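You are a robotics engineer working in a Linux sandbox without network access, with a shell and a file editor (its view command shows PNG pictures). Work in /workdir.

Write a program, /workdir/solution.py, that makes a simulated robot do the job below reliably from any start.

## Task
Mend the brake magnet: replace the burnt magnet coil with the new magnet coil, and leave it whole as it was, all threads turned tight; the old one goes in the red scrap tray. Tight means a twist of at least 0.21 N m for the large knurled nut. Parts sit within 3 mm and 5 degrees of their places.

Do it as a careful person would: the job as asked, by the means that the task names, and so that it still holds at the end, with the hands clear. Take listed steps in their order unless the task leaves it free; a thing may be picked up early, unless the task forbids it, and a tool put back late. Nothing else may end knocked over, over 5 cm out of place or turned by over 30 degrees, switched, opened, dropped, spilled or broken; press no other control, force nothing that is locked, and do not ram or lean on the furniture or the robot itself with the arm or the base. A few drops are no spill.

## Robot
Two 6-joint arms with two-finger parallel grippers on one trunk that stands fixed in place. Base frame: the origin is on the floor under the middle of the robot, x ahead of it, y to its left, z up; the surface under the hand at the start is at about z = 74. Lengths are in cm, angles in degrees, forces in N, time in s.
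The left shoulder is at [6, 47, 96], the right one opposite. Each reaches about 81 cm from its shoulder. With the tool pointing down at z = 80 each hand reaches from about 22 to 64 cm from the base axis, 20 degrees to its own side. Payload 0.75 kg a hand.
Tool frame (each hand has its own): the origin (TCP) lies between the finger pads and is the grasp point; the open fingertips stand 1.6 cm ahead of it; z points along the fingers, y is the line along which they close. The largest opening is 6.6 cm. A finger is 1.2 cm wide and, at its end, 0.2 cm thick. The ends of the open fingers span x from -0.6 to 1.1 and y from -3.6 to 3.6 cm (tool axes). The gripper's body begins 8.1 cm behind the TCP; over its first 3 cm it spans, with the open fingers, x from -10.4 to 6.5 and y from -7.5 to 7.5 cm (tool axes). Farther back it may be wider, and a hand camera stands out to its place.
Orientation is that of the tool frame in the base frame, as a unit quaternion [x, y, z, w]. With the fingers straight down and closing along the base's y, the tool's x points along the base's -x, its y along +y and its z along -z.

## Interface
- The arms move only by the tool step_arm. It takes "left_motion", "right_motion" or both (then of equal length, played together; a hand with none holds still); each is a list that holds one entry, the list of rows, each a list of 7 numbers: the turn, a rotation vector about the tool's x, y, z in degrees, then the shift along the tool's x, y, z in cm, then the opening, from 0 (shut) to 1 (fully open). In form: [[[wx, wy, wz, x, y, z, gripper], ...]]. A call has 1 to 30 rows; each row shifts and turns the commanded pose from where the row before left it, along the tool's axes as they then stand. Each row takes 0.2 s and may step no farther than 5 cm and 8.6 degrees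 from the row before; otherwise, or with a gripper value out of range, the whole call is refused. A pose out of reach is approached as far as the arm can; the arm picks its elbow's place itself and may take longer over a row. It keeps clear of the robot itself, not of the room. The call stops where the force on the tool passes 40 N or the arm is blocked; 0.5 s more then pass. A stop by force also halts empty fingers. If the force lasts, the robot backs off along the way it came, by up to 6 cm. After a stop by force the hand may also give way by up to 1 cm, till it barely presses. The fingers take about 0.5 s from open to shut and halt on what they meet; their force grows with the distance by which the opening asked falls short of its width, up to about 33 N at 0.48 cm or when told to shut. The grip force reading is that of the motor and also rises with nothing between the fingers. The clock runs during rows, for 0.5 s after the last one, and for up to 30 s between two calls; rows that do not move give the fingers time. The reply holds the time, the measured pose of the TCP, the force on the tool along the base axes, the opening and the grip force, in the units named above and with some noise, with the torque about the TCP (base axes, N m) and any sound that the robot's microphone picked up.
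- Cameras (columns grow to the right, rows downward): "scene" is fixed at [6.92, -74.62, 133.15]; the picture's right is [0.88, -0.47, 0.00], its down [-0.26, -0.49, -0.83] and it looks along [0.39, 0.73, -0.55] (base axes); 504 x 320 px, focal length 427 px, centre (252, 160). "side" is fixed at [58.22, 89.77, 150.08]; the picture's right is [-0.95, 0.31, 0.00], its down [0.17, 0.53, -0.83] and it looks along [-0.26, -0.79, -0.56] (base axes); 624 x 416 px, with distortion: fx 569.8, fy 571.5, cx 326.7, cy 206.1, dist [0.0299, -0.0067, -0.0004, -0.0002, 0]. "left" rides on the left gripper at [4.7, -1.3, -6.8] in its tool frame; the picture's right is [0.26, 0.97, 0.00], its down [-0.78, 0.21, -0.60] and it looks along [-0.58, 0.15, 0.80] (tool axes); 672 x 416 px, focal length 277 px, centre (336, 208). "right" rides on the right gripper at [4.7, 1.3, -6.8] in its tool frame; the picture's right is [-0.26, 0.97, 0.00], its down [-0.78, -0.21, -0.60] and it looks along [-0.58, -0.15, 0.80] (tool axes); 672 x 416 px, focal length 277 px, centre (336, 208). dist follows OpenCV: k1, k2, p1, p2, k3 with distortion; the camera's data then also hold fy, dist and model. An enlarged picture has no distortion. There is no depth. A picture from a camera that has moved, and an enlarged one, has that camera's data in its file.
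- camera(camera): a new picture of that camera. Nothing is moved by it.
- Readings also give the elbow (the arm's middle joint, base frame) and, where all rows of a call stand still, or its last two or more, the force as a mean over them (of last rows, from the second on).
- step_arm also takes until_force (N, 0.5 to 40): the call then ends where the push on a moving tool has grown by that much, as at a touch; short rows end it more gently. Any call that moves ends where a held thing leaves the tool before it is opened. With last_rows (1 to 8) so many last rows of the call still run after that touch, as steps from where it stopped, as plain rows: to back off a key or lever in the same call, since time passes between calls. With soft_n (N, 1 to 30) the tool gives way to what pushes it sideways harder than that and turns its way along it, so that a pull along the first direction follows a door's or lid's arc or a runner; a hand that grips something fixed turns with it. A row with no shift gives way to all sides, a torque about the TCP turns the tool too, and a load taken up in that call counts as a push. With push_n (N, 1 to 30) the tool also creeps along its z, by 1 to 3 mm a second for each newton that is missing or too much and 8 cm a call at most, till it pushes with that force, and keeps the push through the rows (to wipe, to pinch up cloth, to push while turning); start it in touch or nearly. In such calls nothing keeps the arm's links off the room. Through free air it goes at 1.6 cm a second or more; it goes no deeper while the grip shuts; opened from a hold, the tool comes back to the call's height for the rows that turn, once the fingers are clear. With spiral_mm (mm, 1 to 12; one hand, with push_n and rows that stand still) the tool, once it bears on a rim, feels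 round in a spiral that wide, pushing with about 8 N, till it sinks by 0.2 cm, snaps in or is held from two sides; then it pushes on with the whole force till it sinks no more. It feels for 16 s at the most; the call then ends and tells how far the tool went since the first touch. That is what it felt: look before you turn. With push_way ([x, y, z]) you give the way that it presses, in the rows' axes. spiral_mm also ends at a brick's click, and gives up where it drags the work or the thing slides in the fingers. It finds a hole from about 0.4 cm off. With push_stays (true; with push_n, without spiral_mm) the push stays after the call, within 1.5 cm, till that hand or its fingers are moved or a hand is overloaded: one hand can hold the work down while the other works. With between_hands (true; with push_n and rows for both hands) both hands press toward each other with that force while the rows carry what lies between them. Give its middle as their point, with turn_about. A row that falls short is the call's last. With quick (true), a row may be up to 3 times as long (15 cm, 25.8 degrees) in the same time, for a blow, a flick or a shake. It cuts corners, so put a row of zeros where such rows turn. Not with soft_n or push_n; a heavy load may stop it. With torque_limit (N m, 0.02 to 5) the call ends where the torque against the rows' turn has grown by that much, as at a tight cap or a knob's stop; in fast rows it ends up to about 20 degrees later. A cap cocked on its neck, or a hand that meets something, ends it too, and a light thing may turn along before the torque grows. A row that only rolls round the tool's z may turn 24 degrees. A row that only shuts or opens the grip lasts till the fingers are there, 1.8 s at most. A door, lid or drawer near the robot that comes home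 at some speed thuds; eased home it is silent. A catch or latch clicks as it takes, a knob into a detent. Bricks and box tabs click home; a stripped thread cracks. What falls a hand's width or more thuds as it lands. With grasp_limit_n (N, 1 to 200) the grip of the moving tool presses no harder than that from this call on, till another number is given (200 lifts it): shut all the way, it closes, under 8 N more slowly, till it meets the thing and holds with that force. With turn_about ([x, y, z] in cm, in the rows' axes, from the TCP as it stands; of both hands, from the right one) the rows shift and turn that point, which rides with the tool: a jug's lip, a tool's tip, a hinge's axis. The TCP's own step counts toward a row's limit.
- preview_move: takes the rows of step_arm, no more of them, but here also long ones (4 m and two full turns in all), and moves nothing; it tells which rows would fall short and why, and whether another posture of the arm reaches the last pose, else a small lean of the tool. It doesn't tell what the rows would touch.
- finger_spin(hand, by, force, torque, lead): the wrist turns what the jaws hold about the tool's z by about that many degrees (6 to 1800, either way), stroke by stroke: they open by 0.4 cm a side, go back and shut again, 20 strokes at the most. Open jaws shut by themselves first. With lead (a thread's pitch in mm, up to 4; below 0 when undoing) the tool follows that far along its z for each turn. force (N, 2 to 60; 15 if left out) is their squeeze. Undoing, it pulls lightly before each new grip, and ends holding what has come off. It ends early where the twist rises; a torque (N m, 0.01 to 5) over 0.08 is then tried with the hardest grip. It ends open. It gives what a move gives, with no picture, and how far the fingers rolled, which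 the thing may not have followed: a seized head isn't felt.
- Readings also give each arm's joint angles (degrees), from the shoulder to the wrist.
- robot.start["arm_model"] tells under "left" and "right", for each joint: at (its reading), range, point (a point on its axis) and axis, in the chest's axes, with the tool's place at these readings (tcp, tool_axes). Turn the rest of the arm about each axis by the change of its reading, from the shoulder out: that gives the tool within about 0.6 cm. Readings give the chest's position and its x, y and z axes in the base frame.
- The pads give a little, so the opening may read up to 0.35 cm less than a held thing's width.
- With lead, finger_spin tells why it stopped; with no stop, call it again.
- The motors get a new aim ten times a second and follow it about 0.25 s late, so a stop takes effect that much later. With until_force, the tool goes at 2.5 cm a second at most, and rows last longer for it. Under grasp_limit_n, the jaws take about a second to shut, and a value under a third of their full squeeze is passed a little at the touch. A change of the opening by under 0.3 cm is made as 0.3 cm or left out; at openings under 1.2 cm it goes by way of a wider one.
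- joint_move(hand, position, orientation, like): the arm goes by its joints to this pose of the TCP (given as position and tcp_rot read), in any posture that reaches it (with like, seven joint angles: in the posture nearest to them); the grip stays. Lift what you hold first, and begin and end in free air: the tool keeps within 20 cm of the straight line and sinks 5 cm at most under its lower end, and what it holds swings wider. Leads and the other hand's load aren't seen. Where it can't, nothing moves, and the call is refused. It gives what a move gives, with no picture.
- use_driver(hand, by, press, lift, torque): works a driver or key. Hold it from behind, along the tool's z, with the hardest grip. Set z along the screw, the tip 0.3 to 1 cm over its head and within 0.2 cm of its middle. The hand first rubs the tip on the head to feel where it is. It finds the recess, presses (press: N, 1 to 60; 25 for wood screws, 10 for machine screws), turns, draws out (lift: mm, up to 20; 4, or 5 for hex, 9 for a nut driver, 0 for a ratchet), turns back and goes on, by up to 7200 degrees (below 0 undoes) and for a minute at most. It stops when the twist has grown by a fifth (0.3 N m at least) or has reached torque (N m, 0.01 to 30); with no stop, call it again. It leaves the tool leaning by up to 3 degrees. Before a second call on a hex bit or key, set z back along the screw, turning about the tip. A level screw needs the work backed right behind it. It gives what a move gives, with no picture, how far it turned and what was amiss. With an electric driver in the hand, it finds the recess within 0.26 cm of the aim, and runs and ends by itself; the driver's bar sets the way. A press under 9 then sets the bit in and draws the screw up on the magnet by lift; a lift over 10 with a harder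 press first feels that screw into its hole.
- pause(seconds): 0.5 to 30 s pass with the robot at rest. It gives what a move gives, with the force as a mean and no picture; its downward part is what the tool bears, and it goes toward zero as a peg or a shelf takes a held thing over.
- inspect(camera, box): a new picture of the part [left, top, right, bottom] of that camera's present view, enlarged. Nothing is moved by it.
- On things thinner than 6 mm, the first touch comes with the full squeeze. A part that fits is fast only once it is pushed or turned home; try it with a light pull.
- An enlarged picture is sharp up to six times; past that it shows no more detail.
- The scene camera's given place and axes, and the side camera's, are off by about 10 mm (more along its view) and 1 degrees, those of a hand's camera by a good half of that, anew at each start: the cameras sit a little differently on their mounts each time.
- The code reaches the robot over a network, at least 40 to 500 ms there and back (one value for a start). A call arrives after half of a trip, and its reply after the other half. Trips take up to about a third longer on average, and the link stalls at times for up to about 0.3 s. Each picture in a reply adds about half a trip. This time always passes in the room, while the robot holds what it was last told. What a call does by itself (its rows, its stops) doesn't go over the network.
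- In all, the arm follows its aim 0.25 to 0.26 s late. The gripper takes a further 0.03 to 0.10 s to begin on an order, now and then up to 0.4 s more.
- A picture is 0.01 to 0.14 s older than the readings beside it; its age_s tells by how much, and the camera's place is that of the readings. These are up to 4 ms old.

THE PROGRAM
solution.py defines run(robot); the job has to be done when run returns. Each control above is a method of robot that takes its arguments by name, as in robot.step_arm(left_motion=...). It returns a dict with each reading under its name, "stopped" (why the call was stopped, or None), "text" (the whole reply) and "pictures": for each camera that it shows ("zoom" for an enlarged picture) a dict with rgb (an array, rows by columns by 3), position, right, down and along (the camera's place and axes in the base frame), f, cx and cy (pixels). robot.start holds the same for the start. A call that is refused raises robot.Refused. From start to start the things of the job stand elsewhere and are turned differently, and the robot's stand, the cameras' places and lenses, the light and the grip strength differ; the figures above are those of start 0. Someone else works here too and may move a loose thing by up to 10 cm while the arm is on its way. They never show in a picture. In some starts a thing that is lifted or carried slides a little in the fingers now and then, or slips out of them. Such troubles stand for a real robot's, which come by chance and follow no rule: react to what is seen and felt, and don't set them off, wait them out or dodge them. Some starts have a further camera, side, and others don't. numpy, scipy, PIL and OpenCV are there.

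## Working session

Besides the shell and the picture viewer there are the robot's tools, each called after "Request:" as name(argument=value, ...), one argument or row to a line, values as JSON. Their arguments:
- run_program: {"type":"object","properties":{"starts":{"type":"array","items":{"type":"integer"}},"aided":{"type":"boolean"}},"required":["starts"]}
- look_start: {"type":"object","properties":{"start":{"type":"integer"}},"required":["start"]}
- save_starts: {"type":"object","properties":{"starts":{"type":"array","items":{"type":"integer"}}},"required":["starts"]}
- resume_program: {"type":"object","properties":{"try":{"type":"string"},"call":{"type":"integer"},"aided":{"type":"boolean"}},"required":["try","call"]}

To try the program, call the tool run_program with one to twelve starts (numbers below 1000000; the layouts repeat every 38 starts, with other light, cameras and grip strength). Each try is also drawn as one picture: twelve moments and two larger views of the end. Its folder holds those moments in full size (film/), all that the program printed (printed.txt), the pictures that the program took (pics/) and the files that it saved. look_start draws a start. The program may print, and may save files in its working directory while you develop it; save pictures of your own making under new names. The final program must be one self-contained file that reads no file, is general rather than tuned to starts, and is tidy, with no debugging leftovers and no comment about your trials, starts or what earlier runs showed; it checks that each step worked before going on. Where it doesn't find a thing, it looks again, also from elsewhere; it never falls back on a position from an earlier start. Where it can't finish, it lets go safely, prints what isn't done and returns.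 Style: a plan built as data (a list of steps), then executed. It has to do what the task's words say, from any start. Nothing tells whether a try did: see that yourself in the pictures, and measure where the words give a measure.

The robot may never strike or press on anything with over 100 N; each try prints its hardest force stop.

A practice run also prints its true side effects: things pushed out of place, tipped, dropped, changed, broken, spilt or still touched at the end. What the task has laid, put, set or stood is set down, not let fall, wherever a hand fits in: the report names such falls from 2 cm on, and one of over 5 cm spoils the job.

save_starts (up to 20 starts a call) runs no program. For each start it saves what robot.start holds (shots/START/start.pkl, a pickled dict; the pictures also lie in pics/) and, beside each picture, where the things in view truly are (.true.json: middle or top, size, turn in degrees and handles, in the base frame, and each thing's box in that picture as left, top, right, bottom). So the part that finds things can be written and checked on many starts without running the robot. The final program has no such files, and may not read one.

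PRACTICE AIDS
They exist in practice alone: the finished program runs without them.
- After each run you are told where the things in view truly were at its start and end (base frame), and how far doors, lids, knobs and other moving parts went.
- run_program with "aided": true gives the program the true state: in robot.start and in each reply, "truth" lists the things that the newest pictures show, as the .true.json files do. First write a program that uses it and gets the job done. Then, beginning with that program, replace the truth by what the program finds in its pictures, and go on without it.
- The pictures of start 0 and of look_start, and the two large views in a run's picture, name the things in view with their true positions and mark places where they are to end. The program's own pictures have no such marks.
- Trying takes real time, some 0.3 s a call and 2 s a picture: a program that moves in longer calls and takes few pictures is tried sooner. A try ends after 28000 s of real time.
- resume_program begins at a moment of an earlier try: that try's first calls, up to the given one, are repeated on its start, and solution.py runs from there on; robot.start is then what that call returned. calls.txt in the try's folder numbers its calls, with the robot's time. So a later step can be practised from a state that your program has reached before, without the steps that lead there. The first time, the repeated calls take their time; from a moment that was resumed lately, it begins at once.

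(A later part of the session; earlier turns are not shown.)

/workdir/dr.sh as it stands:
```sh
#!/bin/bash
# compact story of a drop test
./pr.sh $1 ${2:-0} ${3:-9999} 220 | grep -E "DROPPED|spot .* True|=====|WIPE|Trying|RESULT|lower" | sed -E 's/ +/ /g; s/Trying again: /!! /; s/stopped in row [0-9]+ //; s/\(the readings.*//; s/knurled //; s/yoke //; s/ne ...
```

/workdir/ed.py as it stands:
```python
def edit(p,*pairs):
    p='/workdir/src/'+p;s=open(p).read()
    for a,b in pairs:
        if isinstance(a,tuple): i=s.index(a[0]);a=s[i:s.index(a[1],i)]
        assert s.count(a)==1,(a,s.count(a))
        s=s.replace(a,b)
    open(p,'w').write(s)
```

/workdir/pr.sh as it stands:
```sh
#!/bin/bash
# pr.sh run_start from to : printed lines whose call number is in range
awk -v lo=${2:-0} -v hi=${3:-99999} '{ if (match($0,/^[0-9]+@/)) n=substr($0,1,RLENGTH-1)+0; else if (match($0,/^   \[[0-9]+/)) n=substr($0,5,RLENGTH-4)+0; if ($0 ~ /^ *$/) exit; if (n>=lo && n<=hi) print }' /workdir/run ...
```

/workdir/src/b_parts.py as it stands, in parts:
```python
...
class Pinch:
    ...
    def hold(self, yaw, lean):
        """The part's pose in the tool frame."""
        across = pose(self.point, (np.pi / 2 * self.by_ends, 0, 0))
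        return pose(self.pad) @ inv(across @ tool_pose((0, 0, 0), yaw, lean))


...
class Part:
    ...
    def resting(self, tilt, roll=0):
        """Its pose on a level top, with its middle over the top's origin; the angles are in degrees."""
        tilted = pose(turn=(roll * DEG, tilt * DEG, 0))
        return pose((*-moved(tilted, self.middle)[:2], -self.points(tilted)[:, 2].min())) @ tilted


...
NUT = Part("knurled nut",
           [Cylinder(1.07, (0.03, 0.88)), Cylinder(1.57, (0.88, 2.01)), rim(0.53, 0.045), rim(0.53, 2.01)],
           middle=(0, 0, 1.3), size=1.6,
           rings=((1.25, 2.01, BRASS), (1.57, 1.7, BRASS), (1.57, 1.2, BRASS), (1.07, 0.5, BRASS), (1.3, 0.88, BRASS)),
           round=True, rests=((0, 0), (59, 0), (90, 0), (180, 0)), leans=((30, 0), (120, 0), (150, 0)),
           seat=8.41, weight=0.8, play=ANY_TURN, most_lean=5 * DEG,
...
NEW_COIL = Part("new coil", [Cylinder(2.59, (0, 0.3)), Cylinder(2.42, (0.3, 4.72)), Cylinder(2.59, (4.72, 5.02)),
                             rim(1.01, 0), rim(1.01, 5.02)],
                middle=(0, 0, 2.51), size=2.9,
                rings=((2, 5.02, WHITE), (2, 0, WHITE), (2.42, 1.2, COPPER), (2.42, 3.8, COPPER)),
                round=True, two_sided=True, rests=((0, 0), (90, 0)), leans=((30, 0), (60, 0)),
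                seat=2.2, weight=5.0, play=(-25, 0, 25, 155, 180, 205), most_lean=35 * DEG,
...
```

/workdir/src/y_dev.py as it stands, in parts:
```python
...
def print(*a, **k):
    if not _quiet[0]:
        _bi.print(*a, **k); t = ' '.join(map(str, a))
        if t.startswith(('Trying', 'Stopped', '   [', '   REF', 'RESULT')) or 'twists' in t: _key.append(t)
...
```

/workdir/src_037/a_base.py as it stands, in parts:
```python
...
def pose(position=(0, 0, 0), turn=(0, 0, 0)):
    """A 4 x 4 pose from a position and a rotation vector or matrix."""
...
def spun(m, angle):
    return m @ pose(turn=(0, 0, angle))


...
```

```bash
cd /workdir; cat t63.py; ls runs/036_start57; ls runs | tr '\n' ' '; timeout 500 python t63.py 2>&1 | tail -70
```

```text
import glob,pickle,re,sys,numpy as np
from scipy.spatial.transform import Rotation as R
N={'knurled nut': 'large knurled nut', 'yoke plate': 'yoke plate', 'new coil': 'new magnet coil', 'burnt coil': 'burnt magnet coil'}
tot=0
for d in sorted(sum([glob.glob(f'runs/{p}*') for p in sys.argv[1:]],[])):
    try: txt=open(d+'/printed.txt').read().split('\n')
    except Exception: continue
    tot+=1
    if not any('held thing left' in l for l in txt): continue
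    try: log=pickle.load(open(d+'/log.pkl','rb'));part=None
    except Exception: continue
    T={}
    for e in log[:16]: T.update({t['name']:t for t in e[2].get('truth',[])})
    if 'brake magnet frame' not in T: continue
    F=np.array(T['brake magnet frame']['centre']);Tr=np.array(T['red scrap tray']['centre'])
    for n,l in enumerate(txt):
        if not l.strip() and len(l)>100: break
        m=re.search(r'===== (.*?) > (\S+)',l)
        if m: part=m[1];to=m[2]
        m=re.match(r'   \[(\d+) step_arm.*row (\d+) \((\w+) hand\): the held thing left',l)
        if m:
            i=int(m[1]);r=log[i][2];p=np.array(r[m[3]+'_position'])
            t=next((t for e in log[i+1:] for t in e[2].get('truth',[]) if t['name']==N[part]),None)
            if t:
                c=np.array(t['centre']);print(d[5:],i,part,'>',to,'row',m[2],'z %.0f'%p[2],'dF %.0f'%np.linalg.norm((p-F)[:2]),'-> z',c[2],'tilt',t['tilt'],'dF %.0f dT %.0f moved %.1f'%(np.linalg.norm((c-F)[:2]),np.linalg.norm((c-Tr)[:2]),np.linalg.norm((c-p)[:2])))
print(tot)
calls.txt
film
film.png
log.pkl
pics
printed.txt
solution.py
003_start0 004_start3 005_start3 006_start14 006_start26 006_start3 007_start3 008_start3 009_start3 010_start3 011_start0 011_start1 011_start11 011_start17 011_start18 011_start2 011_start25 011_start34 011_start35 011_start36 011_start6 011_start9 012_start3 012_start35 013_start35 014_start3 014_start35 015_start35 016_start35 017_start3 017_start35 018_start0 018_start35 018_start6 018_start9 019_start9 020_start9 021_start35 022_start11 022_start17 022_start18 022_start25 022_start34 022_start6 023_start11 023_start17 023_start18 023_start25 023_start34 023_start6 024_start11 024_start18 025_start18 025_start28 025_start35 025_start9 026_start11 026_start18 026_start35 026_start37 027_start11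 027_start18 027_start35 027_start37 028_start11 029_start11 029_start24 029_start35 029_start37 030_start24 031_start44 031_start47 031_start55 031_start56 031_start63 031_start72 032_start55 033_start38 033_start39 033_start40 033_start41 033_start42 033_start43 033_start45 033_start46 033_start48 033_start50 033_start51 033_start85 034_start38 034_start39 034_start50 034_start51 034_start52 034_start53 034_start54 034_start57 035_start57 036_start57 036_start58 036_start59 036_start60 036_start61 036_start62 036_start73 036_start75 037_start57 037_start58 037_start60 037_start61 038_start57 038_start60 038_start61 038_start62 0
```

```bash
cd /workdir; timeout 560 python t63.py 022 023 027 029 031 033 034 036 2>&1 | tail -70
```

```text
023_start25 68 knurled nut > bench row 8 z 86 dF 3 -> z 84.3 tilt 0 dF 0 dT 23 moved 3.1
023_start25 132 burnt coil > scrap row 9 z 84 dF 1 -> z 78.7 tilt 0 dF 0 dT 23 moved 1.0
023_start34 60 yoke plate > bench row 3 z 77 dF 23 -> z 74.6 tilt 0 dF 23 dT 46 moved 0.6
023_start34 72 yoke plate > bench row 4 z 90 dF 24 -> z 74.5 tilt 0 dF 23 dT 47 moved 0.8
023_start6 147 knurled nut > magnet row 6 z 78 dF 17 -> z 75.0 tilt 0 dF 17 dT 53 moved 1.1
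027_start11 247 yoke plate > magnet row 12 z 91 dF 24 -> z 76.9 tilt 28 dF 29 dT 6 moved 5.1
027_start35 216 knurled nut > magnet row 8 z 85 dF 1 -> z 84.2 tilt 0 dF 1 dT 21 moved 2.2
027_start37 54 knurled nut > bench row 27 z 80 dF 27 -> z 75.0 tilt 0 dF 27 dT 48 moved 0.2
027_start37 261 knurled nut > magnet row 1 z 84 dF 2 -> z 83.4 tilt 0 dF 0 dT 21 moved 1.9
027_start37 262 knurled nut > magnet row 1 z 84 dF 2 -> z 83.4 tilt 0 dF 0 dT 21 moved 1.9
029_start11 182 knurled nut > magnet row 5 z 91 dF 40 -> z 75.0 tilt 0 dF 41 dT 21 moved 1.4
029_start24 46 knurled nut > bench row 5 z 91 dF 8 -> z 75.0 tilt 180 dF 19 dT 9 moved 10.8
031_start47 317 knurled nut > magnet row 3 z 88 dF 1 -> z 84.2 tilt 0 dF 1 dT 35 moved 0.3
031_start56 152 yoke plate > magnet row 4 z 89 dF 27 -> z 74.5 tilt 0 dF 27 dT 59 moved 0.1
033_start45 55 knurled nut > bench row 5 z 91 dF 3 -> z 75.5 tilt 90 dF 21 dT 48 moved 18.2
033_start46 58 knurled nut > bench row 10 z 91 dF 6 -> z 75.0 tilt 180 dF 10 dT 20 moved 4.3
033_start46 93 yoke plate > bench row 19 z 80 dF 41 -> z 74.5 tilt 0 dF 41 dT 18 moved 0.3
034_start38 64 yoke plate > bench row 9 z 86 dF 2 -> z 81.8 tilt 0 dF 2 dT 22 moved 0.9
034_start38 140 new coil > magnet row 11 z 91 dF 12 -> z 76.6 tilt 90 dF 15 dT 36 moved 4.0
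034_start38 157 new coil > bench row 23 z 83 dF 29 -> z 76.5 tilt 180 dF 26 dT 48 moved 2.4
034_start50 100 new coil > bench row 5 z 91 dF 31 -> z 76.5 tilt 0 dF 33 dT 53 moved 1.8
034_start50 166 yoke plate > magnet row 6 z 92 dF 15 -> z 74.5 tilt 0 dF 13 dT 31 moved 2.3
034_start57 86 burnt coil > scrap row 8 z 87 dF 0 -> z 78.7 tilt 0 dF 0 dT 21 moved 0.3
036_start57 67 yoke plate > bench row 5 z 91 dF 7 -> z 75.8 tilt 134 dF 8 dT 17 moved 2.3
036_start59 73 yoke plate > bench row 17 z 79 dF 28 -> z 74.5 tilt 0 dF 27 dT 53 moved 0.3
036_start62 181 knurled nut > magnet row 5 z 91 dF 40 -> z 75.5 tilt 90 dF 39 dT 20 moved 0.6
036_start75 72 yoke plate > bench row 18 z 79 dF 36 -> z 74.5 tilt 0 dF 36 dT 57 moved 0.3
54
```

```bash
cd /workdir; head -c 600 runs/033_start45/calls.txt; tail -5 runs/033_start45/calls.txt; ./dr.sh 038_start57 0 9999 170 | cut -c1-170; ./dr.sh 038_start61 0 200 170
```

```text
1 4.7 s step_arm
2 4.8 s camera
3 6.8 s step_arm
4 6.9 s camera
5 9.4 s step_arm
6 9.4 s camera
7 12.5 s step_arm
8 12.6 s camera
9 15.8 s step_arm
10 18.2 s step_arm
11 18.2 s camera
12 21.3 s step_arm
13 21.3 s camera
14 23.4 s step_arm
15 24.6 s camera
16 27.3 s inspect
17 58.7 s step_arm
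18 59.8 s camera
19 63.0 s step_arm
20 63.9 s inspect
21 68.6 s step_arm
22 70.6 s step_arm
23 75.5 s step_arm
24 80.7 s step_arm
25 82.5 s step_arm
26 84.4 s step_arm
27 89.2 s step_arm
28 94.2 s step_arm
29 96.2 s step_arm
30 97.9 s step_arm
31 99.8 s step_arm
32 101.7 s step_arm
33 106.5 s step_arm
34 1289 917.0 s step_arm
290 919.1 s step_arm
291 922.1 s step_arm
292 923.0 s inspect
293 928.1 s step_arm
13@22 spot magnet frame l True m0.77/0.77/915 [ 36.28 10.82 74. ] y-33.7 t0 T[36.1, 10.8, 78.7] -123.0 0
13@22 spot magnet frame l True m0.79/0.79/424 [ 36.55 10.48 74. ] y-34.0 t0 T[36.1, 10.8, 78.7] -123.0 0
13@22 spot magnet frame r True m0.79/0.79/698 [ 35.27 11.46 74. ] y-29.4 t0 T[36.1, 10.8, 78.7] -123.0 0
13@22 spot magnet frame r True m0.79/0.79/917 [ 34.54 11.66 74. ] y-29.5 t0 T[36.1, 10.8, 78.7] -123.0 0
13@22 spot magnet frame l True m0.78/0.78/734 [ 36.48 10.83 74. ] y-33.4 t0 T[36.1, 10.8, 78.7] -123.0 0
13@22 spot magnet frame l True m0.79/0.79/915 [ 36.64 10.72 74. ] y-32.7 t0 T[36.1, 10.8, 78.7] -123.0 0
16@55 spot magnet frame l True m0.81/0.81/696 [ 36.79 10.75 74. ] y-32.9 t0 T[36.1, 10.8, 78.7] -123.0 0
16@55 spot scrap tray l True m0.92/0.92/649 [ 34.9 32.12 75.5 ] y0.1 t0 T[34.5, 32.0, 75.5] -90.0 0
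16@55 spot new coil r True m0.91/0.91/211 [ 29.57 -15.71 76.51] y-0.0 t0 T[28.7, -15.7, 76.5] 68.0 0
16@55 = nut > bench left pinch 0 lean -0 turn -15 efforts 0.1 0.1 tilt 0 [ 37.5 50.5]
!! DROPPED nut at [ 34.18 12.81]
62@180 spot nut l True m0.85/0.85/168 [ 32.95 13.73 77.07] y24.1 t179 STRAY True T[32.2, 13.8, 77.2] 58.0 180
62@180 = nut > bench left pinch 2 lean -150 turn 120 efforts 10.8 54.6 tilt 102 [ 37. 50.5]
!! (left hand): the force on the tool passed its limit at 48 N 
85@242 spot nut l True m0.83/0.83/171 [ 33.29 13.79 77.17] y62.4 t178 STRAY True T[32.2, 13.8, 77.2] 58.0 180
85@242 = nut > bench left pinch 2 lean 142 turn -120 efforts 21.8 50.5 tilt 102 [ 37. 50.5]
97@278 lower True to 1.95 rel [-21.42 34.57 1.91] tilt 102.0 yaw -102.8
106@300 spot nut l True m0.57/0.57/134 [ 38.33 51.39 75.57] y-126.7 t59 STRAY False T[37.4, 51.3, 75.4] 157.0 54
106@300 = nut > bench left pinch 0 lean 52 turn 180 efforts 1.4 11.4 tilt 12 [ 37. 50.5]
!! (left hand): the held thing left the tool
121@338 spot nut l True m0.86/0.86/107 [ 37.23 50.5 75.27] y-4.0 t0 T[36.2, 50.0, 75.0] 139.0 0
121@338 = nut > bench left pinch 0 lean -0 turn 15 efforts 0.1 0.1 tilt 0 [ 37. 50.5]
134@368 lower True to -0.03 rel [-21.68 33.31 -0.1 ] tilt 0.3 yaw 32.9
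137@372 = plate > bench left pinch 0 lean -7 turn 0 efforts 0.7 1.8 tilt 0 [ 48.5 37.5]
!! DROPPED plate at [ 31.74 7.77]
155@405 spot plate l True m0.96/0.96/219 [ 29.88 4.67 75.75] y-92.8 t18 STRAY True T[29.0, 4.6, 75.9] 174.0 19
155@405 = plate > bench left pinch 0 lean 30 turn 0 efforts 45.1 9.7 tilt 12 [ 48.5 37.5]
168@449 lower True to 1.10 rel [-5.53 27.02 1.16] tilt 11.7 yaw 63.3
173@455 spot plate l True m0.94/0.94/239 [ 48.44 37.01 74.52] y30.3 t0 T[47.6, 36.9, 74.5] -60.0 0
173@455 = plate > bench left pinch 0 lean -0 turn 0 efforts 2.8 2.5 tilt 0 [ 48.5 37.5]
!! DROPPED plate at [ 32.78 12.28]
191@489 spot plate l True m0.95/0.64/85 [ 25.87 14.23 74.52] y70.5 t0 T[25.0, 14.5, 74.5] -20.0 0
191@489 nudge WIPE plate left from [ 23.24 9.68 74.4 ] to [ 27.74 17.48 74.4 ] z axis [-0.21 0. -0.98]
203@522 spot plate l True m0.84/0.84/240 [ 29.35 20.75 74.52] y73.4 t0 T[28.8, 20.8, 74.5] -17.0 0
203@522 = plate > bench left pinch 1 lean -7 turn 0 efforts 8.4 1.5 tilt 0 [ 48.5 37.5]
215@554 lower True to 0.00 rel [-3.32 29.13 0.1 ] tilt 0.1 yaw -162.1
218@558 = burnt coil > bench left pinch 0 lean -0 turn -25 efforts 0.1 0.7 tilt 0 [ 45. 47.]
!! DROPPED burnt coil at [ 38.19 13.73]
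238@592 spot burnt coil l True m0.70/0.70/202 [ 39.05 14.84 78.9 ] y-60.6 t1 STRAY True T[38.3, 14.9, 78.7] 162.0 0
238@592 = burnt coil > bench left pinch 0 lean -0 turn -15 efforts 0.5 0.7 tilt 0 [ 45. 47.]
250@624 lower True to 0.00 rel [-12.86 34.85 0.11] tilt 0.3 yaw -11.8
253@628 = burnt coil > bench left pinch 0 lean -0 turn 0 efforts 0.7 0.7 tilt 0 [ 45. 47.]
!! DROPPED burnt coil at [ 41.92 30.78]
269@655 spot burnt coil l True m0.71/0.71/269 [ 46.9 31.29 76.59] y-11.6 t90 STRAY False T[46.0, 31.1, 76.6] -102.0 90
269@655 = burnt coil > bench left pinch 0 lean -68 turn 15 efforts 18.5 16.5 tilt 0 [ 45. 47.]
286@698 lower True to 0.00 rel [-12.91 34.88 -0.03] tilt 0.2 yaw -57.4
289@701 = burnt coil > scrap tray left pinch 0 lean -0 turn 135 efforts 0.7 0.0 tilt 0 
305@733 lower True to 0.40 rel [-12.91 17.52 0.46] tilt 0.3 yaw 2.5
308@737 = new coil > bench right pinch 0 lean -0 turn 30 efforts 0.4 0.0 tilt 0 [ 37. -18.]
!! DROPPED new coil at [ 38.67 6.39]
330@774 spot new coil r True m0.78/0.77/129 [ 34.92 4.67 78.71] y-0.5 t91 STRAY True T[34.4, 4.8, 78.7] 157.0 92
330@774 = new coil > bench left pinch 0 lean -68 turn 0 efforts 6.7 16.5 tilt 0 [ 45. 47.]
347@817 lower True to 0.00 rel [-12.4 34.74 -0.09] tilt 0.1 yaw -57.6
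350@820 = new coil > bench left pinch 0 lean -0 turn 45 efforts 0.7 0.7 tilt 0 [ 45. 47.]
!! DROPPED new coil at [ 41.43 34.99]
375@882 spot new coil l True m0.80/0.80/201 [ 36.67 36.71 77.05] y77.1 t90 STRAY True T[35.8, 36.6, 77.0] 76.0 90
375@882 = new coil > bench left pinch 1 lean -63 turn 90 efforts 2.5 146.5 tilt 90 [ 45. 47.]
!! (left hand): the force on the tool passed its limit at 42 N 
!! (left hand): the force on the tool passed its limit at 42 N 
394@928 lower True to 2.59 rel [-11.65 39.85 2.5 ] tilt 90.2 yaw 75.0
400@938 spot new coil l True m0.79/0.79/243 [ 46. 50.54 76.59] y-179.8 t90 STRAY False T[45.3, 50.4, 76.6] -90.0 90
403@947 spot new coil l True m0.82/0.82/251 [ 46.14 50.48 76.59] y0.2 t90 STRAY False T[45.3, 50.4, 76.6] -90.0 90
403@947 = new coil > bench left pinch 0 lean -75 turn -15 efforts 15.4 19.5 tilt 12 [ 45. 47.]
418@987 lower True to 0.54 rel [-12.78 35.32 0.4 ] tilt 12.3 yaw -57.4
423@995 spot new coil l True m0.80/0.80/215 [ 45.15 47.39 76.51] y-1.6 t0 T[44.4, 47.2, 76.5] -79.0 0
RESULT k121 y36 y45 b35 b36 n42 n73
13@22 spot magnet frame r True m0.81/0.81/802 [37.27 -4.29 74. ] y-44.9 t0 T[38.0, -4.7, 78.7] -137.0 0
13@22 spot magnet frame r True m0.81/0.81/798 [37.38 -4.43 74. ] y-45.8 t0 T[38.0, -4.7, 78.7] -137.0 0
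13@22 spot magnet frame r True m0.77/0.77/919 [37.13 -4.04 74. ] y-44.5 t0 T[38.0, -4.7, 78.7] -137.0 0
13@22 spot magnet frame l True m0.81/0.81/732 [37.43 -5.16 74. ] y-48.7 t0 T[38.0, -4.7, 78.7] -137.0 0
13@22 spot magnet frame l True m0.74/0.74/943 [37.32 -5.21 74. ] y-47.9 t0 T[38.0, -4.7, 78.7] -137.0 0
17@55 spot magnet frame r True m0.76/0.76/620 [37.42 -4.04 74. ] y-43.8 t0 T[38.0, -4.7, 78.7] -137.0 0
17@55 spot scrap tray l True m0.87/0.87/655 [ 44.61 32.11 75.5 ] y-179.6 t0 T[44.5, 32.0, 75.5] -90.0 0
17@55 spot new coil l True m0.68/0.68/271 [ 47.35 -19.12 76.51] y0.0 t0 T[46.8, -17.9, 76.5] -106.0 0
17@55 = nut > bench right pinch 0 lean -0 turn 105 efforts 0.1 0.1 tilt 0 [ 34. -24.5]
!! DROPPED nut at [39.75 -0.88]
63@180 spot nut r True m0.82/0.82/162 [ 39.99 0.02 77.15] y176.2 t178 STRAY True T[40.1, -0.2, 77.2] -13.0 180
63@180 = nut > bench left pinch 2 lean 142 turn 75 efforts 11.3 50.4 tilt 102 [ 34. 14.5]
79@225 lower True to 1.95 rel [-15.17 10.36 2.33] tilt 101.9 yaw -164.2
84@233 spot nut l True m0.58/0.58/133 [ 35.16 13.37 75.57] y148.5 t59 STRAY False T[35.2, 13.9, 75.4] 72.0 54
84@233 = nut > bench left pinch 0 lean 45 turn 180 efforts 1.7 9.8 tilt 12 [ 34. 14.5]
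!! the nut is not where it was
93@254 spot nut l True m0.70/0.70/119 [ 35.36 13.49 75.57] y146.9 t59 STRAY False T[35.2, 13.9, 75.4] 72.0 54
93@254 = nut > bench left pinch 0 lean 45 turn 180 efforts 1.7 9.8 tilt 12 [ 34. 14.5]
!! the nut is not where it was
106@292 spot nut l True m0.60/0.60/131 [ 35.31 13.21 75.57] y148.6 t59 STRAY False T[35.2, 13.9, 75.4] 72.0 54
106@292 = nut > bench left pinch 0 lean 45 turn 180 efforts 1.7 9.8 tilt 12 [ 34. 14.5]
118@326 lower True to 0.19 rel [-16.2 10.01 0.2 ] tilt 12.5 yaw 16.7
123@332 spot nut l True m0.93/0.93/108 [ 34.26 14.1 75.27] y-0.5 t0 T[33.9, 14.7, 75.0] 83.0 0
123@332 = plate > bench left pinch 0 lean -14 turn 0 efforts 1.5 1.3 tilt 0 [ 62. 30.5]
!! DROPPED plate at [34.6 -4.35]
143@366 spot plate l True m0.98/0.98/245 [30.3 -2.8 76.18] y-80.1 t24 STRAY True T[30.4, -2.5, 76.2] 14.0 156
143@366 = plate > bench left pinch 1 lean 15 turn 0 efforts 19.8 4.4 tilt 0 [ 62. 30.5]
158@412 lower True to 0.00 rel [-8.68 43.36 0.29] tilt 0.5 yaw -103.4
161@415 = plate > bench left pinch 0 lean -7 turn 0 efforts 1.4 0.5 tilt 0 [ 62. 30.5]
!! DROPPED plate at [42.55 -6.9 ]
181@454 spot plate l True m0.88/0.88/170 [48.32 -2.23 74.64] y125.3 t7 STRAY True T[48.4, -1.7, 74.5] 35.0 0
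181@454 = plate > bench left pinch 1 lean -15 turn 0 efforts 22.9 2.4 tilt 0 [ 62. 30.5]
```

```bash
cd /workdir; cat > solution.py <<'E'
def run(robot):
    robot.pause(seconds=1)
E
sed -n 54,58p runs/033_start45/calls.txt
```

```text
54 178.0 s step_arm
55 181.4 s step_arm
56 183.2 s step_arm
57 185.8 s step_arm
58 191.1 s step_arm
```

Request:
resume_program(
  try="033_start45",
  call=57,
  aided=true,
)

```text
start 45: the program ran to its end; ended at 187 s after 1 calls; force stops 0; side effects: none; picture: runs/039_start45/film.png
truly, at the start (base frame, cm): brake magnet frame middle [43.0, -4.3, 78.7], turned -100.0 degrees; new magnet coil middle [36.6, -26.8, 76.5], turned 175.0 degrees; yoke plate middle [44.5, -4.6, 81.8], turned -100.0 degrees; large knurled nut middle [43.0, -4.3, 83.4], turned -100.0 degrees; burnt magnet coil middle [43.0, -4.3, 78.7], turned -100.0 degrees; scrap top [44.5, 22.0, 74.4], turned -90.0 degrees; red scrap tray middle [44.5, 22.0, 75.5], turned -90.0 degrees; leaflet middle [66.4, -8.7, 87.3], turned -87.0 degrees
truly, at the end (base frame, cm): brake magnet frame middle [43.0, -4.3, 78.7], turned -100.0 degrees; new magnet coil middle [36.6, -26.8, 76.5], turned 175.0 degrees; yoke plate middle [44.5, -4.6, 81.8], turned -100.0 degrees; large knurled nut middle [43.6, -25.7, 75.5], turned -99.0 degrees; burnt magnet coil middle [43.0, -4.3, 78.7], turned -100.0 degrees; scrap top [44.5, 22.0, 74.4], turned -90.0 degrees; leaflet middle [66.4, -8.7, 87.3], turned -87.0 degrees; red scrap tray middle [44.5, 22.0, 75.5], turned -90.0 degrees
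```

```bash
cd /workdir; cat > e1.py <<'E'
from ed import edit
edit('b_parts.py',
("""        across = pose(self.point, (np.pi / 2 * self.by_ends, 0, 0))
""","""        across = spun(pose(self.point, (0, np.pi / 2, 0)), np.pi / 2) if self.by_ends else pose(self.point)
"""),
("rests=((0, 0), (59, 0), (90, 0), (180, 0))","rests=((0, 0), (55, 0), (90, 0), (180, 0))"))
E
python e1.py; ./build.sh dev; cat > t73.py <<'E'
from lib import *
for p in (NUT,NEW_COIL):
    h=p.pinches[-1].hold(0,0)
    for t in (90,-90): print(p.name,t,(p.resting(t)@inv(h))[:3].round(2).tolist())
print(NUT.resting(55), NUT.resting(59))
E
python t73.py; ./pr.sh 038_start57 62 85 200; ./pr.sh 038_start61 84 106 200 | grep -v "spot.*False"
```

```text
knurled nut 90 [[0.0, 1.0, -0.0, -0.3], [-1.0, 0.0, 0.0, 0.3], [0.0, 0.0, 1.0, 0.57]]
knurled nut -90 [[-0.0, -1.0, 0.0, 0.3], [-1.0, 0.0, 0.0, 0.3], [-0.0, 0.0, -1.0, 2.57]]
new coil 90 [[0.0, 1.0, -0.0, 0.0], [-1.0, 0.0, 0.0, 0.3], [0.0, 0.0, 1.0, 0.59]]
new coil -90 [[-0.0, -1.0, 0.0, 0.0], [-1.0, 0.0, 0.0, 0.3], [-0.0, 0.0, -1.0, 4.59]]
[[ 0.57  0.00  0.82 -1.06]
 [ 0.00  1.00  0.00  0.00]
 [-0.82  0.00  0.57  0.86]
 [ 0.00  0.00  0.00  1.00]] [[ 0.52  0.00  0.86 -1.11]
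 [ 0.00  1.00  0.00  0.00]
 [-0.86  0.00  0.52  0.90]
 [ 0.00  0.00  0.00  1.00]]
62@180 spot knurled nut l True m0.85/0.85/168 [ 32.95  13.73  77.07] y24.1 t179 STRAY True T[32.2, 13.8, 77.2] 58.0 180
62@180 next_leg ===== knurled nut > bench left pinch 2 lean -150 turn 120 efforts 10.8 54.6 tilt 102 [ 37.   50.5]
64@198 confirm knurled nut l True m0.88/0.88/119 [ 33.2   13.69  77.06] y24.1 t179 STRAY True T[32.2, 13.8, 77.2] 58.0 180
66@201 confirm knurled nut l True m0.81/0.81/120 [ 33.24  13.7   77.1 ] y24.1 t179 STRAY True T[32.2, 13.8, 77.2] 58.0 180
72@208 settle 0.25 miss [-0.33 -0.08 -0.04]
   [73 step_arm t=208.9] stopped in row 3 (left hand): the force on the tool passed its limit at 48 N (the readings []
73@209 !! settle stopped in row 3 (left hand): the force on the tool passed its limit at 48 N (the readings are from after the stop)
Trying again: stopped in row 3 (left hand): the force on the tool passed its limit at 48 N (the readings are from after the stop)
77@217 confirm magnet frame l True m0.79/0.79/499 [ 37.19  10.8   74.  ] y-32.9 t0 T[36.1, 10.8, 78.7] -123.0 0
80@221 spot knurled nut l False m0.70/0.70/171 at [ 33.   13.5  75.3] T[32.2, 13.8, 77.2] 58.0 180
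81@221 spot knurled nut l False m0.00/0.00/0 at [ 37.19  10.8   83.71] T[32.2, 13.8, 77.2] 58.0 180
82@221 spot knurled nut l False m0.00/0.00/0 at [ 29.5 -16.   75.3] T[32.2, 13.8, 77.2] 58.0 180
85@242 spot knurled nut l True m0.83/0.83/171 [ 33.29  13.79  77.17] y62.4 t178 STRAY True T[32.2, 13.8, 77.2] 58.0 180
85@242 next_leg ===== knurled nut > bench left pinch 2 lean 142 turn -120 efforts 21.8 50.5 tilt 102 [ 37.   50.5]
84@233 next_leg ===== knurled nut > bench left pinch 0 lean 45 turn 180 efforts 1.7 9.8 tilt 12 [ 34.   14.5]
86@246 confirm knurled nut l True m0.78/0.78/112 [ 35.44  13.61  75.57] y148.1 t59 STRAY False T[35.2, 13.9, 75.4] 72.0 54
88@248 confirm knurled nut l False m0.34/0.34/105 [ 35.44  13.61  75.57] y148.1 t59 STRAY False T[35.2, 13.9, 75.4] 72.0 54
Trying again: the knurled nut is not where it was
93@254 next_leg ===== knurled nut > bench left pinch 0 lean 45 turn 180 efforts 1.7 9.8 tilt 12 [ 34.   14.5]
95@267 confirm knurled nut l True m0.79/0.79/113 [ 35.45  13.51  75.57] y146.6 t59 STRAY False T[35.2, 13.9, 75.4] 72.0 54
97@269 confirm knurled nut l False m0.32/0.32/104 [ 35.45  13.51  75.57] y146.6 t59 STRAY False T[35.2, 13.9, 75.4] 72.0 54
Trying again: the knurled nut is not where it was
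106@292 next_leg ===== knurled nut > bench left pinch 0 lean 45 turn 180 efforts 1.7 9.8 tilt 12 [ 34.   14.5]
```

Request:
run_program(
  starts=[57,62,73,64,65,66,67,68],
  aided=true,
)

```text
start 57: the program ran to its end; ended at 519 s after 237 calls; force stops 0; side effects: none; picture: runs/040_start57/film.png
truly, at the start (base frame, cm): brake magnet frame middle [36.1, 10.8, 78.7], turned -123.0 degrees; new magnet coil middle [28.7, -15.7, 76.5], turned 68.0 degrees; yoke plate middle [37.4, 10.0, 81.8], turned -123.0 degrees; large knurled nut middle [36.1, 10.8, 83.4], turned -123.0 degrees; burnt magnet coil middle [36.1, 10.8, 78.7], turned -123.0 degrees; scrap top [34.5, 32.0, 74.4], turned -90.0 degrees; red scrap tray middle [34.5, 32.0, 75.5], turned -90.0 degrees; leaflet middle [57.6, 8.4, 87.3], turned -91.0 degrees; tied wire hank middle [57.6, 49.0, 74.6], turned -110.0 degrees
truly, at the end (base frame, cm): brake magnet frame middle [36.1, 10.8, 78.7], turned -123.0 degrees; new magnet coil middle [36.1, 10.8, 78.7], turned 158.0 degrees; yoke plate middle [37.3, 9.9, 81.8], turned -123.0 degrees; large knurled nut middle [36.1, 10.8, 83.4], turned 148.0 degrees; burnt magnet coil middle [34.5, 32.0, 76.9], turned -95.0 degrees; scrap top [34.5, 32.0, 74.4], turned -90.0 degrees; red scrap tray middle [34.5, 32.0, 75.5], turned -90.0 degrees; magnet wire reel middle [58.5, -41.0, 79.8], turned 0.0 degrees
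0.13] [-0.76  0.03 -0.  ] T[36.1, 10.8, 83.4] 148.0 0
Done: screw the nut on tight
Done: take the hands clear
                                                                                                                                                                                                                                                                                                                                                                                                                                                                                                                                                                                                                                                                                                                                                                                                                                                                                                                                                                                                                                                                                                                                                                                                                                                                                                                                                                                                                                                                                                                                                                                                                                                                                                                                                                                                                                                                                                                                                                                                                                                                                                                                                                                                                                                                                        
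Trying again: row 12 (right hand): the held thing left the tool
233@512 bears_twist True seated 8.45 w 2.98 twists [ 0.27  0.24  0.17  0.13  0.    0.04  0.24  0.23  0.35  0.32  0.47  0.43]

start 62: the program ran to its end; ended at 542 s after 251 calls; force stops 0; side effects: none; picture: runs/040_start62/film.png
truly, at the start (base frame, cm): brake magnet frame middle [42.8, 3.1, 78.7], turned -84.0 degrees; new magnet coil middle [55.1, -10.9, 76.5], turned -132.0 degrees; yoke plate middle [44.3, 3.2, 81.8], turned -84.0 degrees; large knurled nut middle [42.8, 3.1, 83.4], turned -84.0 degrees; burnt magnet coil middle [42.8, 3.1, 78.7], turned -84.0 degrees; scrap top [49.5, 27.0, 74.4], turned -90.0 degrees; red scrap tray middle [49.5, 27.0, 75.5], turned -90.0 degrees
truly, at the end (base frame, cm): brake magnet frame middle [42.8, 3.1, 78.7], turned -84.0 degrees; new magnet coil middle [42.8, 3.1, 78.7], turned -24.0 degrees; yoke plate middle [44.3, 3.2, 81.8], turned -83.0 degrees; large knurled nut middle [42.8, 3.1, 83.4], turned -142.0 degrees; burnt magnet coil middle [49.6, 27.0, 76.9], turned -95.0 degrees; scrap top [49.5, 27.0, 74.4], turned -90.0 degrees; red scrap tray middle [49.5, 27.0, 75.5], turned -90.0 degrees
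-142.0 0
Done: screw the nut on tight
Done: take the hands clear
                                                                                                                                                                                                                                                                                                                                                                                                                                                                                                                                                                                                                                                                                                                                                                                                                                                                                                                                                                                                                                                                                                                                                                                                                                                                                                                                                                                                                                                                                                                                                                                                                                                                                                                                                                                                                                                                                                                                                                                                                                                                                                                                                                                                                                                                                        
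Trying again: the new coil is not where it was
Trying again: row 5 (left hand): the held thing left the tool
247@534 bears_twist True seated 8.45 w 2.98 twists [ 0.17  0.17  0.16  0.18  0.03  0.07  0.23  0.22  0.38  0.32  0.44  0.37]

start 73: the program ran to its end; ended at 492 s after 236 calls; force stops 0; side effects: none; picture: runs/040_start73/film.png
truly, at the start (base frame, cm): brake magnet frame middle [47.1, -4.1, 78.7], turned -128.0 degrees; new magnet coil middle [53.6, -32.0, 76.5], turned -70.0 degrees; yoke plate middle [48.3, -5.1, 81.8], turned -128.0 degrees; large knurled nut middle [47.1, -4.1, 83.4], turned -128.0 degrees; burnt magnet coil middle [47.1, -4.1, 78.7], turned -128.0 degrees; scrap top [49.5, 17.0, 74.4], turned -90.0 degrees; red scrap tray middle [49.5, 17.0, 75.5], turned -90.0 degrees; leaflet middle [70.3, -20.3, 87.3], turned -94.0 degrees
truly, at the end (base frame, cm): brake magnet frame middle [47.1, -4.1, 78.7], turned -128.0 degrees; new magnet coil middle [47.1, -4.2, 78.7], turned -68.0 degrees; yoke plate middle [48.3, -5.2, 81.8], turned -128.0 degrees; large knurled nut middle [47.1, -4.1, 83.4], turned 172.0 degrees; burnt magnet coil middle [49.4, 16.9, 76.9], turned -39.0 degrees; scrap top [49.5, 17.0, 74.4], turned -90.0 degrees; red scrap tray middle [49.5, 17.0, 75.5], turned -90.0 degrees
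6 [-0.11  0.04  0.04] [ 0.17 -0.4  -0.  ] T[47.1, -4.1, 83.4] 172.0 0
Done: screw the nut on tight
Done: take the hands clear
                                                                                                                                                                                                                                                                                                                                                                                                                                                                                                                                                                                                                                                                                                                                                                                                                                                                                                                                                                                                                                                                                                                                                                                                                                                                                                                                                                                                                                                                                                                                                                                                                                                                                                                                                                                                                                                                                                                                                                                                                                                                                                                                                                                                                                                                                        
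Trying again: the burnt coil is not where it was
232@485 bears_twist True seated 8.45 w 3.0 twists [ 0.1   0.08  0.11  0.12  0.22  0.12  0.25  0.22  0.31  0.23  0.38  0.34]

start 64: the program ran to its end; ended at 473 s after 221 calls; force stops 0; side effects: none; picture: runs/040_start64/film.png
truly, at the start (base frame, cm): brake magnet frame middle [34.8, -12.9, 78.7], turned -125.0 degrees; new magnet coil middle [33.3, -34.0, 76.5], turned -2.0 degrees; yoke plate middle [36.1, -13.8, 81.8], turned -125.0 degrees; large knurled nut middle [34.8, -12.9, 83.4], turned -125.0 degrees; burnt magnet coil middle [34.8, -12.9, 78.7], turned -125.0 degrees; scrap top [39.5, 17.0, 74.4], turned -90.0 degrees; leaflet middle [58.9, -1.5, 87.3], turned -93.0 degrees; red scrap tray middle [39.5, 17.0, 75.5], turned -90.0 degrees
truly, at the end (base frame, cm): brake magnet frame middle [34.7, -13.0, 78.7], turned -124.0 degrees; new magnet coil middle [34.7, -13.0, 78.7], turned -42.0 degrees; yoke plate middle [36.0, -13.9, 81.8], turned -124.0 degrees; large knurled nut middle [34.7, -13.0, 83.4], turned -101.0 degrees; burnt magnet coil middle [39.5, 16.9, 76.9], turned -69.0 degrees; scrap top [39.5, 17.0, 74.4], turned -90.0 degrees; red scrap tray middle [39.5, 17.0, 75.5], turned -90.0 degrees
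78.7] -124.0 0
220@470 check_seat m0.88/0.88/100 [-0.02  0.02  0.03] [ 0.93  0.16 -0.  ] T[34.7, -13.0, 83.4] -101.0 0
Done: screw the nut on tight
Done: take the hands clear
                                                                                                                                                                                                                                                                                                                                                                                                                                                                                                                                                                                                                                                                                                                                                                                                                                                                                                                                                                                                                                                                                                                                                                                                                                                                                                                                                                                                                                                                                                                                                                                                                                                                                                                                                                                                                                                                                                                                                                                                                                                                                                                                                                                                                                                                                        
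217@467 bears_twist True seated 8.45 w 3.0 twists [-0.15  0.02 -0.07  0.03  0.24  0.2   0.31  0.28  0.36  0.36  0.48  0.42]

start 65: the program ran to its end; ended at 496 s after 215 calls; force stops 0; side effects: none; picture: runs/040_start65/film.png
truly, at the start (base frame, cm): brake magnet frame middle [43.9, 8.0, 78.7], turned -114.0 degrees; new magnet coil middle [49.5, -16.4, 76.5], turned -150.0 degrees; yoke plate middle [45.3, 7.4, 81.8], turned -114.0 degrees; large knurled nut middle [43.9, 8.0, 83.4], turned -114.0 degrees; burnt magnet coil middle [43.9, 8.0, 78.7], turned -114.0 degrees; scrap top [49.5, 32.0, 74.4], turned -90.0 degrees; red scrap tray middle [49.5, 32.0, 75.5], turned -90.0 degrees; leaflet middle [68.3, 3.0, 87.3], turned -90.0 degrees
truly, at the end (base frame, cm): brake magnet frame middle [43.9, 8.0, 78.7], turned -114.0 degrees; new magnet coil middle [43.8, 8.0, 78.7], turned -116.0 degrees; yoke plate middle [45.2, 7.3, 81.8], turned -113.0 degrees; large knurled nut middle [43.9, 8.0, 83.4], turned 173.0 degrees; burnt magnet coil middle [49.7, 31.9, 76.9], turned -80.0 degrees; scrap top [49.5, 32.0, 74.4], turned -90.0 degrees; red scrap tray middle [49.5, 32.0, 75.5], turned -90.0 degrees
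, 78.7] -114.0 0
214@491 check_seat m0.86/0.86/105 [ 0.01 -0.   -0.  ] [-0.45 -0.2   0.  ] T[43.9, 8.0, 83.4] 173.0 0
Done: screw the nut on tight
Done: take the hands clear
                                                                                                                                                                                                                                                                                                                                                                                                                                                                                                                                                                                                                                                                                                                                                                                                                                                                                                                                                                                                                                                                                                                                                                                                                                                                                                                                                                                                                                                                                                                                                                                                                                                                                                                                                                                                                                                                                                                                                                                                                                                                                                                                                                                                                                                                                        
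211@488 bears_twist True seated 8.45 w 2.99 twists [ 0.02  0.01  0.06 -0.03 -0.01 -0.06  0.   -0.02  0.    0.01  0.49  0.43]

start 66: the program ran to its end; ended at 513 s after 236 calls; force stops 0; side effects: none; picture: runs/040_start66/film.png
truly, at the start (base frame, cm): brake magnet frame middle [50.7, 10.4, 78.7], turned -53.0 degrees; new magnet coil middle [56.4, -26.8, 76.5], turned 100.0 degrees; yoke plate middle [51.9, 11.3, 81.8], turned -53.0 degrees; large knurled nut middle [50.7, 10.4, 83.4], turned -53.0 degrees; burnt magnet coil middle [50.7, 10.4, 78.7], turned -53.0 degrees; scrap top [49.5, 32.0, 74.4], turned -90.0 degrees; red scrap tray middle [49.5, 32.0, 75.5], turned -90.0 degrees; leaflet middle [71.8, -1.4, 87.3], turned -94.0 degrees
truly, at the end (base frame, cm): brake magnet frame middle [50.7, 10.4, 78.7], turned -53.0 degrees; new magnet coil middle [50.6, 10.4, 78.7], turned -143.0 degrees; yoke plate middle [51.9, 11.3, 81.8], turned -54.0 degrees; large knurled nut middle [50.7, 10.4, 83.4], turned -122.0 degrees; burnt magnet coil middle [49.7, 32.1, 76.9], turned -88.0 degrees; scrap top [49.5, 32.0, 74.4], turned -90.0 degrees; red scrap tray middle [49.5, 32.0, 75.5], turned -90.0 degrees
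 78.7] -53.0 0
235@508 check_seat m0.90/0.90/105 [ 0.02  0.03  0.06] [-0.91  0.21 -0.  ] T[50.7, 10.4, 83.4] -122.0 0
Done: screw the nut on tight
Done: take the hands clear
                                                                                                                                                                                                                                                                                                                                                                                                                                                                                                                                                                                                                                                                                                                                                                                                                                                                                                                                                                                                                                                                                                                                                                                                                                                                                                                                                                                                                                                                                                                                                                                                                                                                                                                                                                                                                                                                                                                                                                                                                                                                                                                                                                                                                                                                                        
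232@505 bears_twist True seated 8.45 w 2.99 twists [-0.01  0.01  0.01 -0.02  0.28  0.22  0.31  0.24  0.41  0.33  0.51  0.44]

start 67: the program ran to its end; ended at 591 s after 252 calls; force stops 0; side effects: none; picture: runs/040_start67/film.png
truly, at the start (base frame, cm): brake magnet frame middle [38.1, 7.5, 78.7], turned -42.0 degrees; new magnet coil middle [54.8, -27.7, 76.5], turned -84.0 degrees; yoke plate middle [39.2, 8.7, 81.8], turned -42.0 degrees; large knurled nut middle [38.1, 7.5, 83.4], turned -42.0 degrees; burnt magnet coil middle [38.1, 7.5, 78.7], turned -42.0 degrees; scrap top [44.5, 27.0, 74.4], turned -90.0 degrees; red scrap tray middle [44.5, 27.0, 75.5], turned -90.0 degrees; leaflet middle [64.5, 4.8, 87.3], turned -84.0 degrees
truly, at the end (base frame, cm): brake magnet frame middle [38.1, 7.5, 78.7], turned -42.0 degrees; new magnet coil middle [38.2, 7.5, 78.7], turned -42.0 degrees; yoke plate middle [39.2, 8.6, 81.8], turned -42.0 degrees; large knurled nut middle [38.1, 7.5, 83.4], turned -132.0 degrees; burnt magnet coil middle [44.4, 26.8, 76.9], turned 5.0 degrees; scrap top [44.5, 27.0, 74.4], turned -90.0 degrees; red scrap tray middle [44.5, 27.0, 75.5], turned -90.0 degrees
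05 [ 0.    0.03  0.07] [-0.58  0.15 -0.  ] T[38.1, 7.5, 83.4] -132.0 0
Done: screw the nut on tight
Done: take the hands clear
                                                                                                                                                                                                                                                                                                                                                                                                                                                                                                                                                                                                                                                                                                                                                                                                                                                                                                                                                                                                                                                                                                                                                                                                                                                                                                                                                                                                                                                                                                                                                                                                                                                                                                                                                                                                                                                                                                                                                                                                                                                                                                                                                                                                                                                                                        
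Trying again: the new coil is not where it was
248@583 bears_twist True seated 8.45 w 2.98 twists [ 0.03  0.05  0.18  0.04  0.12  0.09  0.27  0.23  0.4   0.28  0.53  0.47]

start 68: the program ran to its end; ended at 471 s after 209 calls; force stops 0; side effects: none; picture: runs/040_start68/film.png
truly, at the start (base frame, cm): brake magnet frame middle [43.1, -10.7, 78.7], turned -126.0 degrees; new magnet coil middle [57.2, -17.6, 76.5], turned 34.0 degrees; yoke plate middle [44.3, -11.6, 81.8], turned -126.0 degrees; large knurled nut middle [43.1, -10.7, 83.4], turned -126.0 degrees; burnt magnet coil middle [43.1, -10.7, 78.7], turned -126.0 degrees; scrap top [49.5, 17.0, 74.4], turned -90.0 degrees; red scrap tray middle [49.5, 17.0, 75.5], turned -90.0 degrees
truly, at the end (base frame, cm): brake magnet frame middle [43.1, -10.7, 78.7], turned -126.0 degrees; new magnet coil middle [43.1, -10.7, 78.7], turned -26.0 degrees; yoke plate middle [44.3, -11.6, 81.8], turned -126.0 degrees; large knurled nut middle [43.1, -10.7, 83.4], turned 153.0 degrees; burnt magnet coil middle [49.4, 16.8, 76.9], turned -24.0 degrees; scrap top [49.5, 17.0, 74.4], turned -90.0 degrees; red scrap tray middle [49.5, 17.0, 75.5], turned -90.0 degrees
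 78.7] -126.0 0
208@467 check_seat m0.93/0.93/98 [-0.01 -0.02  0.11] [ 0.19 -0.11 -0.  ] T[43.1, -10.7, 83.4] 153.0 0
Done: screw the nut on tight
Done: take the hands clear
                                                                                                                                                                                                                                                                                                                                                                                                                                                                                                                                                                                                                                                                                                                                                                                                                                                                                                                                                                                                                                                                                                                                                                                                                                                                                                                                                                                                                                                                                                                                                                                                                                                                                                                                                                                                                                                                                                                                                                                                                                                                                                                                                                                                                                                                                        
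205@464 bears_twist True seated 8.45 w 2.98 twists [ 0.    0.07  0.04 -0.03 -0.4  -0.01  0.01 -0.01  0.27  0.23  0.49  0.47]
```

```bash
cd /workdir; cp -r src src_040; for s in 62 73 67; do grep -B4 -A6 "Trying again: the .* not where" runs/040_start$s/printed.txt | head -12 | cut -c1-170; echo; done
```

```text
Done: put the burnt coil in the scrap tray
93@238 next_leg ===== new coil > magnet frame right pinch 0 lean -28 turn 30 efforts 9.2 13.6 tilt 0 
96@246 confirm new coil r True m0.71/0.71/248 [ 55.39 -11.09  76.51] y0.0 t0 T[55.1, -10.9, 76.5] -132.0 0
98@249 confirm new coil r False m0.12/0.12/182 [ 55.39 -11.09  76.51] y0.0 t0 T[52.7, -4.1, 76.5] -132.0 0
Trying again: the new coil is not where it was
103@257 spot new coil r True m0.61/0.61/257 [53.07 -4.4  76.51] y-1.2 t0 T[52.7, -4.1, 76.5] -132.0 0
103@257 next_leg ===== new coil > bench right pinch 0 lean 45 turn -105 efforts 29.6 8.0 tilt 0 [35.5 -8.5]
106@271 confirm new coil r True m0.98/0.98/110 [53.19 -4.22 76.51] y-1.2 t0 T[52.7, -4.1, 76.5] -132.0 0
108@274 confirm new coil r True m0.78/0.78/97 [53.17 -4.25 76.51] y-1.2 t0 T[52.7, -4.1, 76.5] -132.0 0
116@288 draw_in [ 44.47 -12.94  90.03] q [  27.01   53.13   45.77   40.23  105.99  123.8 ] burden 1153
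118@291 check_hold [-2.84  0.05  3.41] lean 40.6 rel [ -8.25 -10.01   3.54] tilt 4.1 yaw -22.9 T[35.3, -8.3, 80.1] -41.0 1
--

96@231 confirm burnt coil r True m0.46/0.46/161 [ 36.13   5.    76.51] y60.1 t0 T[36.3, 4.7, 76.5] -55.0 0
96@231 next_leg ===== burnt coil > scrap tray left pinch 0 lean -0 turn -120 efforts 0.1 0.1 tilt 0 
99@240 confirm burnt coil l True m0.76/0.76/228 [ 36.28   5.12  76.51] y60.1 t0 T[36.3, 4.7, 76.5] -55.0 0
101@243 confirm burnt coil l False m0.03/0.03/238 [ 36.28   5.12  76.51] y60.1 t0 T[37.7, 7.4, 76.5] -54.0 0
Trying again: the burnt coil is not where it was
106@250 spot burnt coil l True m0.59/0.59/249 [ 37.64   7.86  76.51] y-0.6 t0 T[37.7, 7.4, 76.5] -54.0 0
106@250 next_leg ===== burnt coil > scrap tray left pinch 0 lean -0 turn -45 efforts 0.1 0.1 tilt 0 
108@260 confirm burnt coil l True m0.76/0.76/232 [ 37.64   7.85  76.51] y-0.6 t0 T[37.7, 7.4, 76.5] -54.0 0
110@262 confirm burnt coil l True m0.58/0.58/228 [ 37.69   7.82  76.51] y-0.6 t0 T[37.7, 7.4, 76.5] -54.0 0
116@271 check_hold [-0.12  0.02  4.21] lean 1.6 rel [-12.31  17.96  11.1 ] tilt 1.7 yaw 9.2 T[48.3, 17.7, 87.5] -38.0 1
116@271 confirm scrap tray l True m0.92/0.92/303 [ 49.42  17.36  75.5 ] y-179.6 t0 T[49.5, 17.0, 75.5] -90.0 0
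--

109@288 confirm new coil r True m0.64/0.64/217 [31.56 -7.18 76.51] y60.3 t0 T[31.2, -6.5, 76.5] -39.0 0
109@288 next_leg ===== new coil > magnet frame left pinch 0 lean -28 turn -150 efforts 5.2 5.1 tilt 0 
112@297 confirm new coil l True m0.72/0.72/250 [31.2  -7.21 76.51] y60.3 t0 T[31.2, -6.5, 76.5] -39.0 0
114@300 confirm new coil l False m0.03/0.00/233 [31.2  -7.21 76.51] y60.3 t0 T[37.8, -6.8, 76.5] -39.0 0
Trying again: the new coil is not where it was
119@309 spot new coil l True m0.66/0.66/252 [37.75 -7.29 76.51] y-0.1 t0 T[37.8, -6.8, 76.5] -39.0 0
119@309 next_leg ===== new coil > bench right pinch 0 lean -0 turn 45 efforts 0.1 0.0 tilt 0 [31.5 -7. ]
122@322 confirm new coil r True m0.77/0.77/228 [38.07 -7.51 76.51] y-0.1 t0 T[37.8, -6.8, 76.5] -39.0 0
124@325 confirm new coil r True m0.65/0.65/226 [38.13 -7.47 76.51] y-0.1 t0 T[37.8, -6.8, 76.5] -39.0 0
130@336 check_hold [ 0.01  0.    4.29] lean 1.4 rel [-14.5   -4.58   3.55] tilt 1.8 yaw 13.6 T[31.2, -6.2, 80.0] -24.0 0
133@341 lower True to 0.00 rel [-14.85  -4.65   0.06] tilt 0.0 yaw 13.6
--
```

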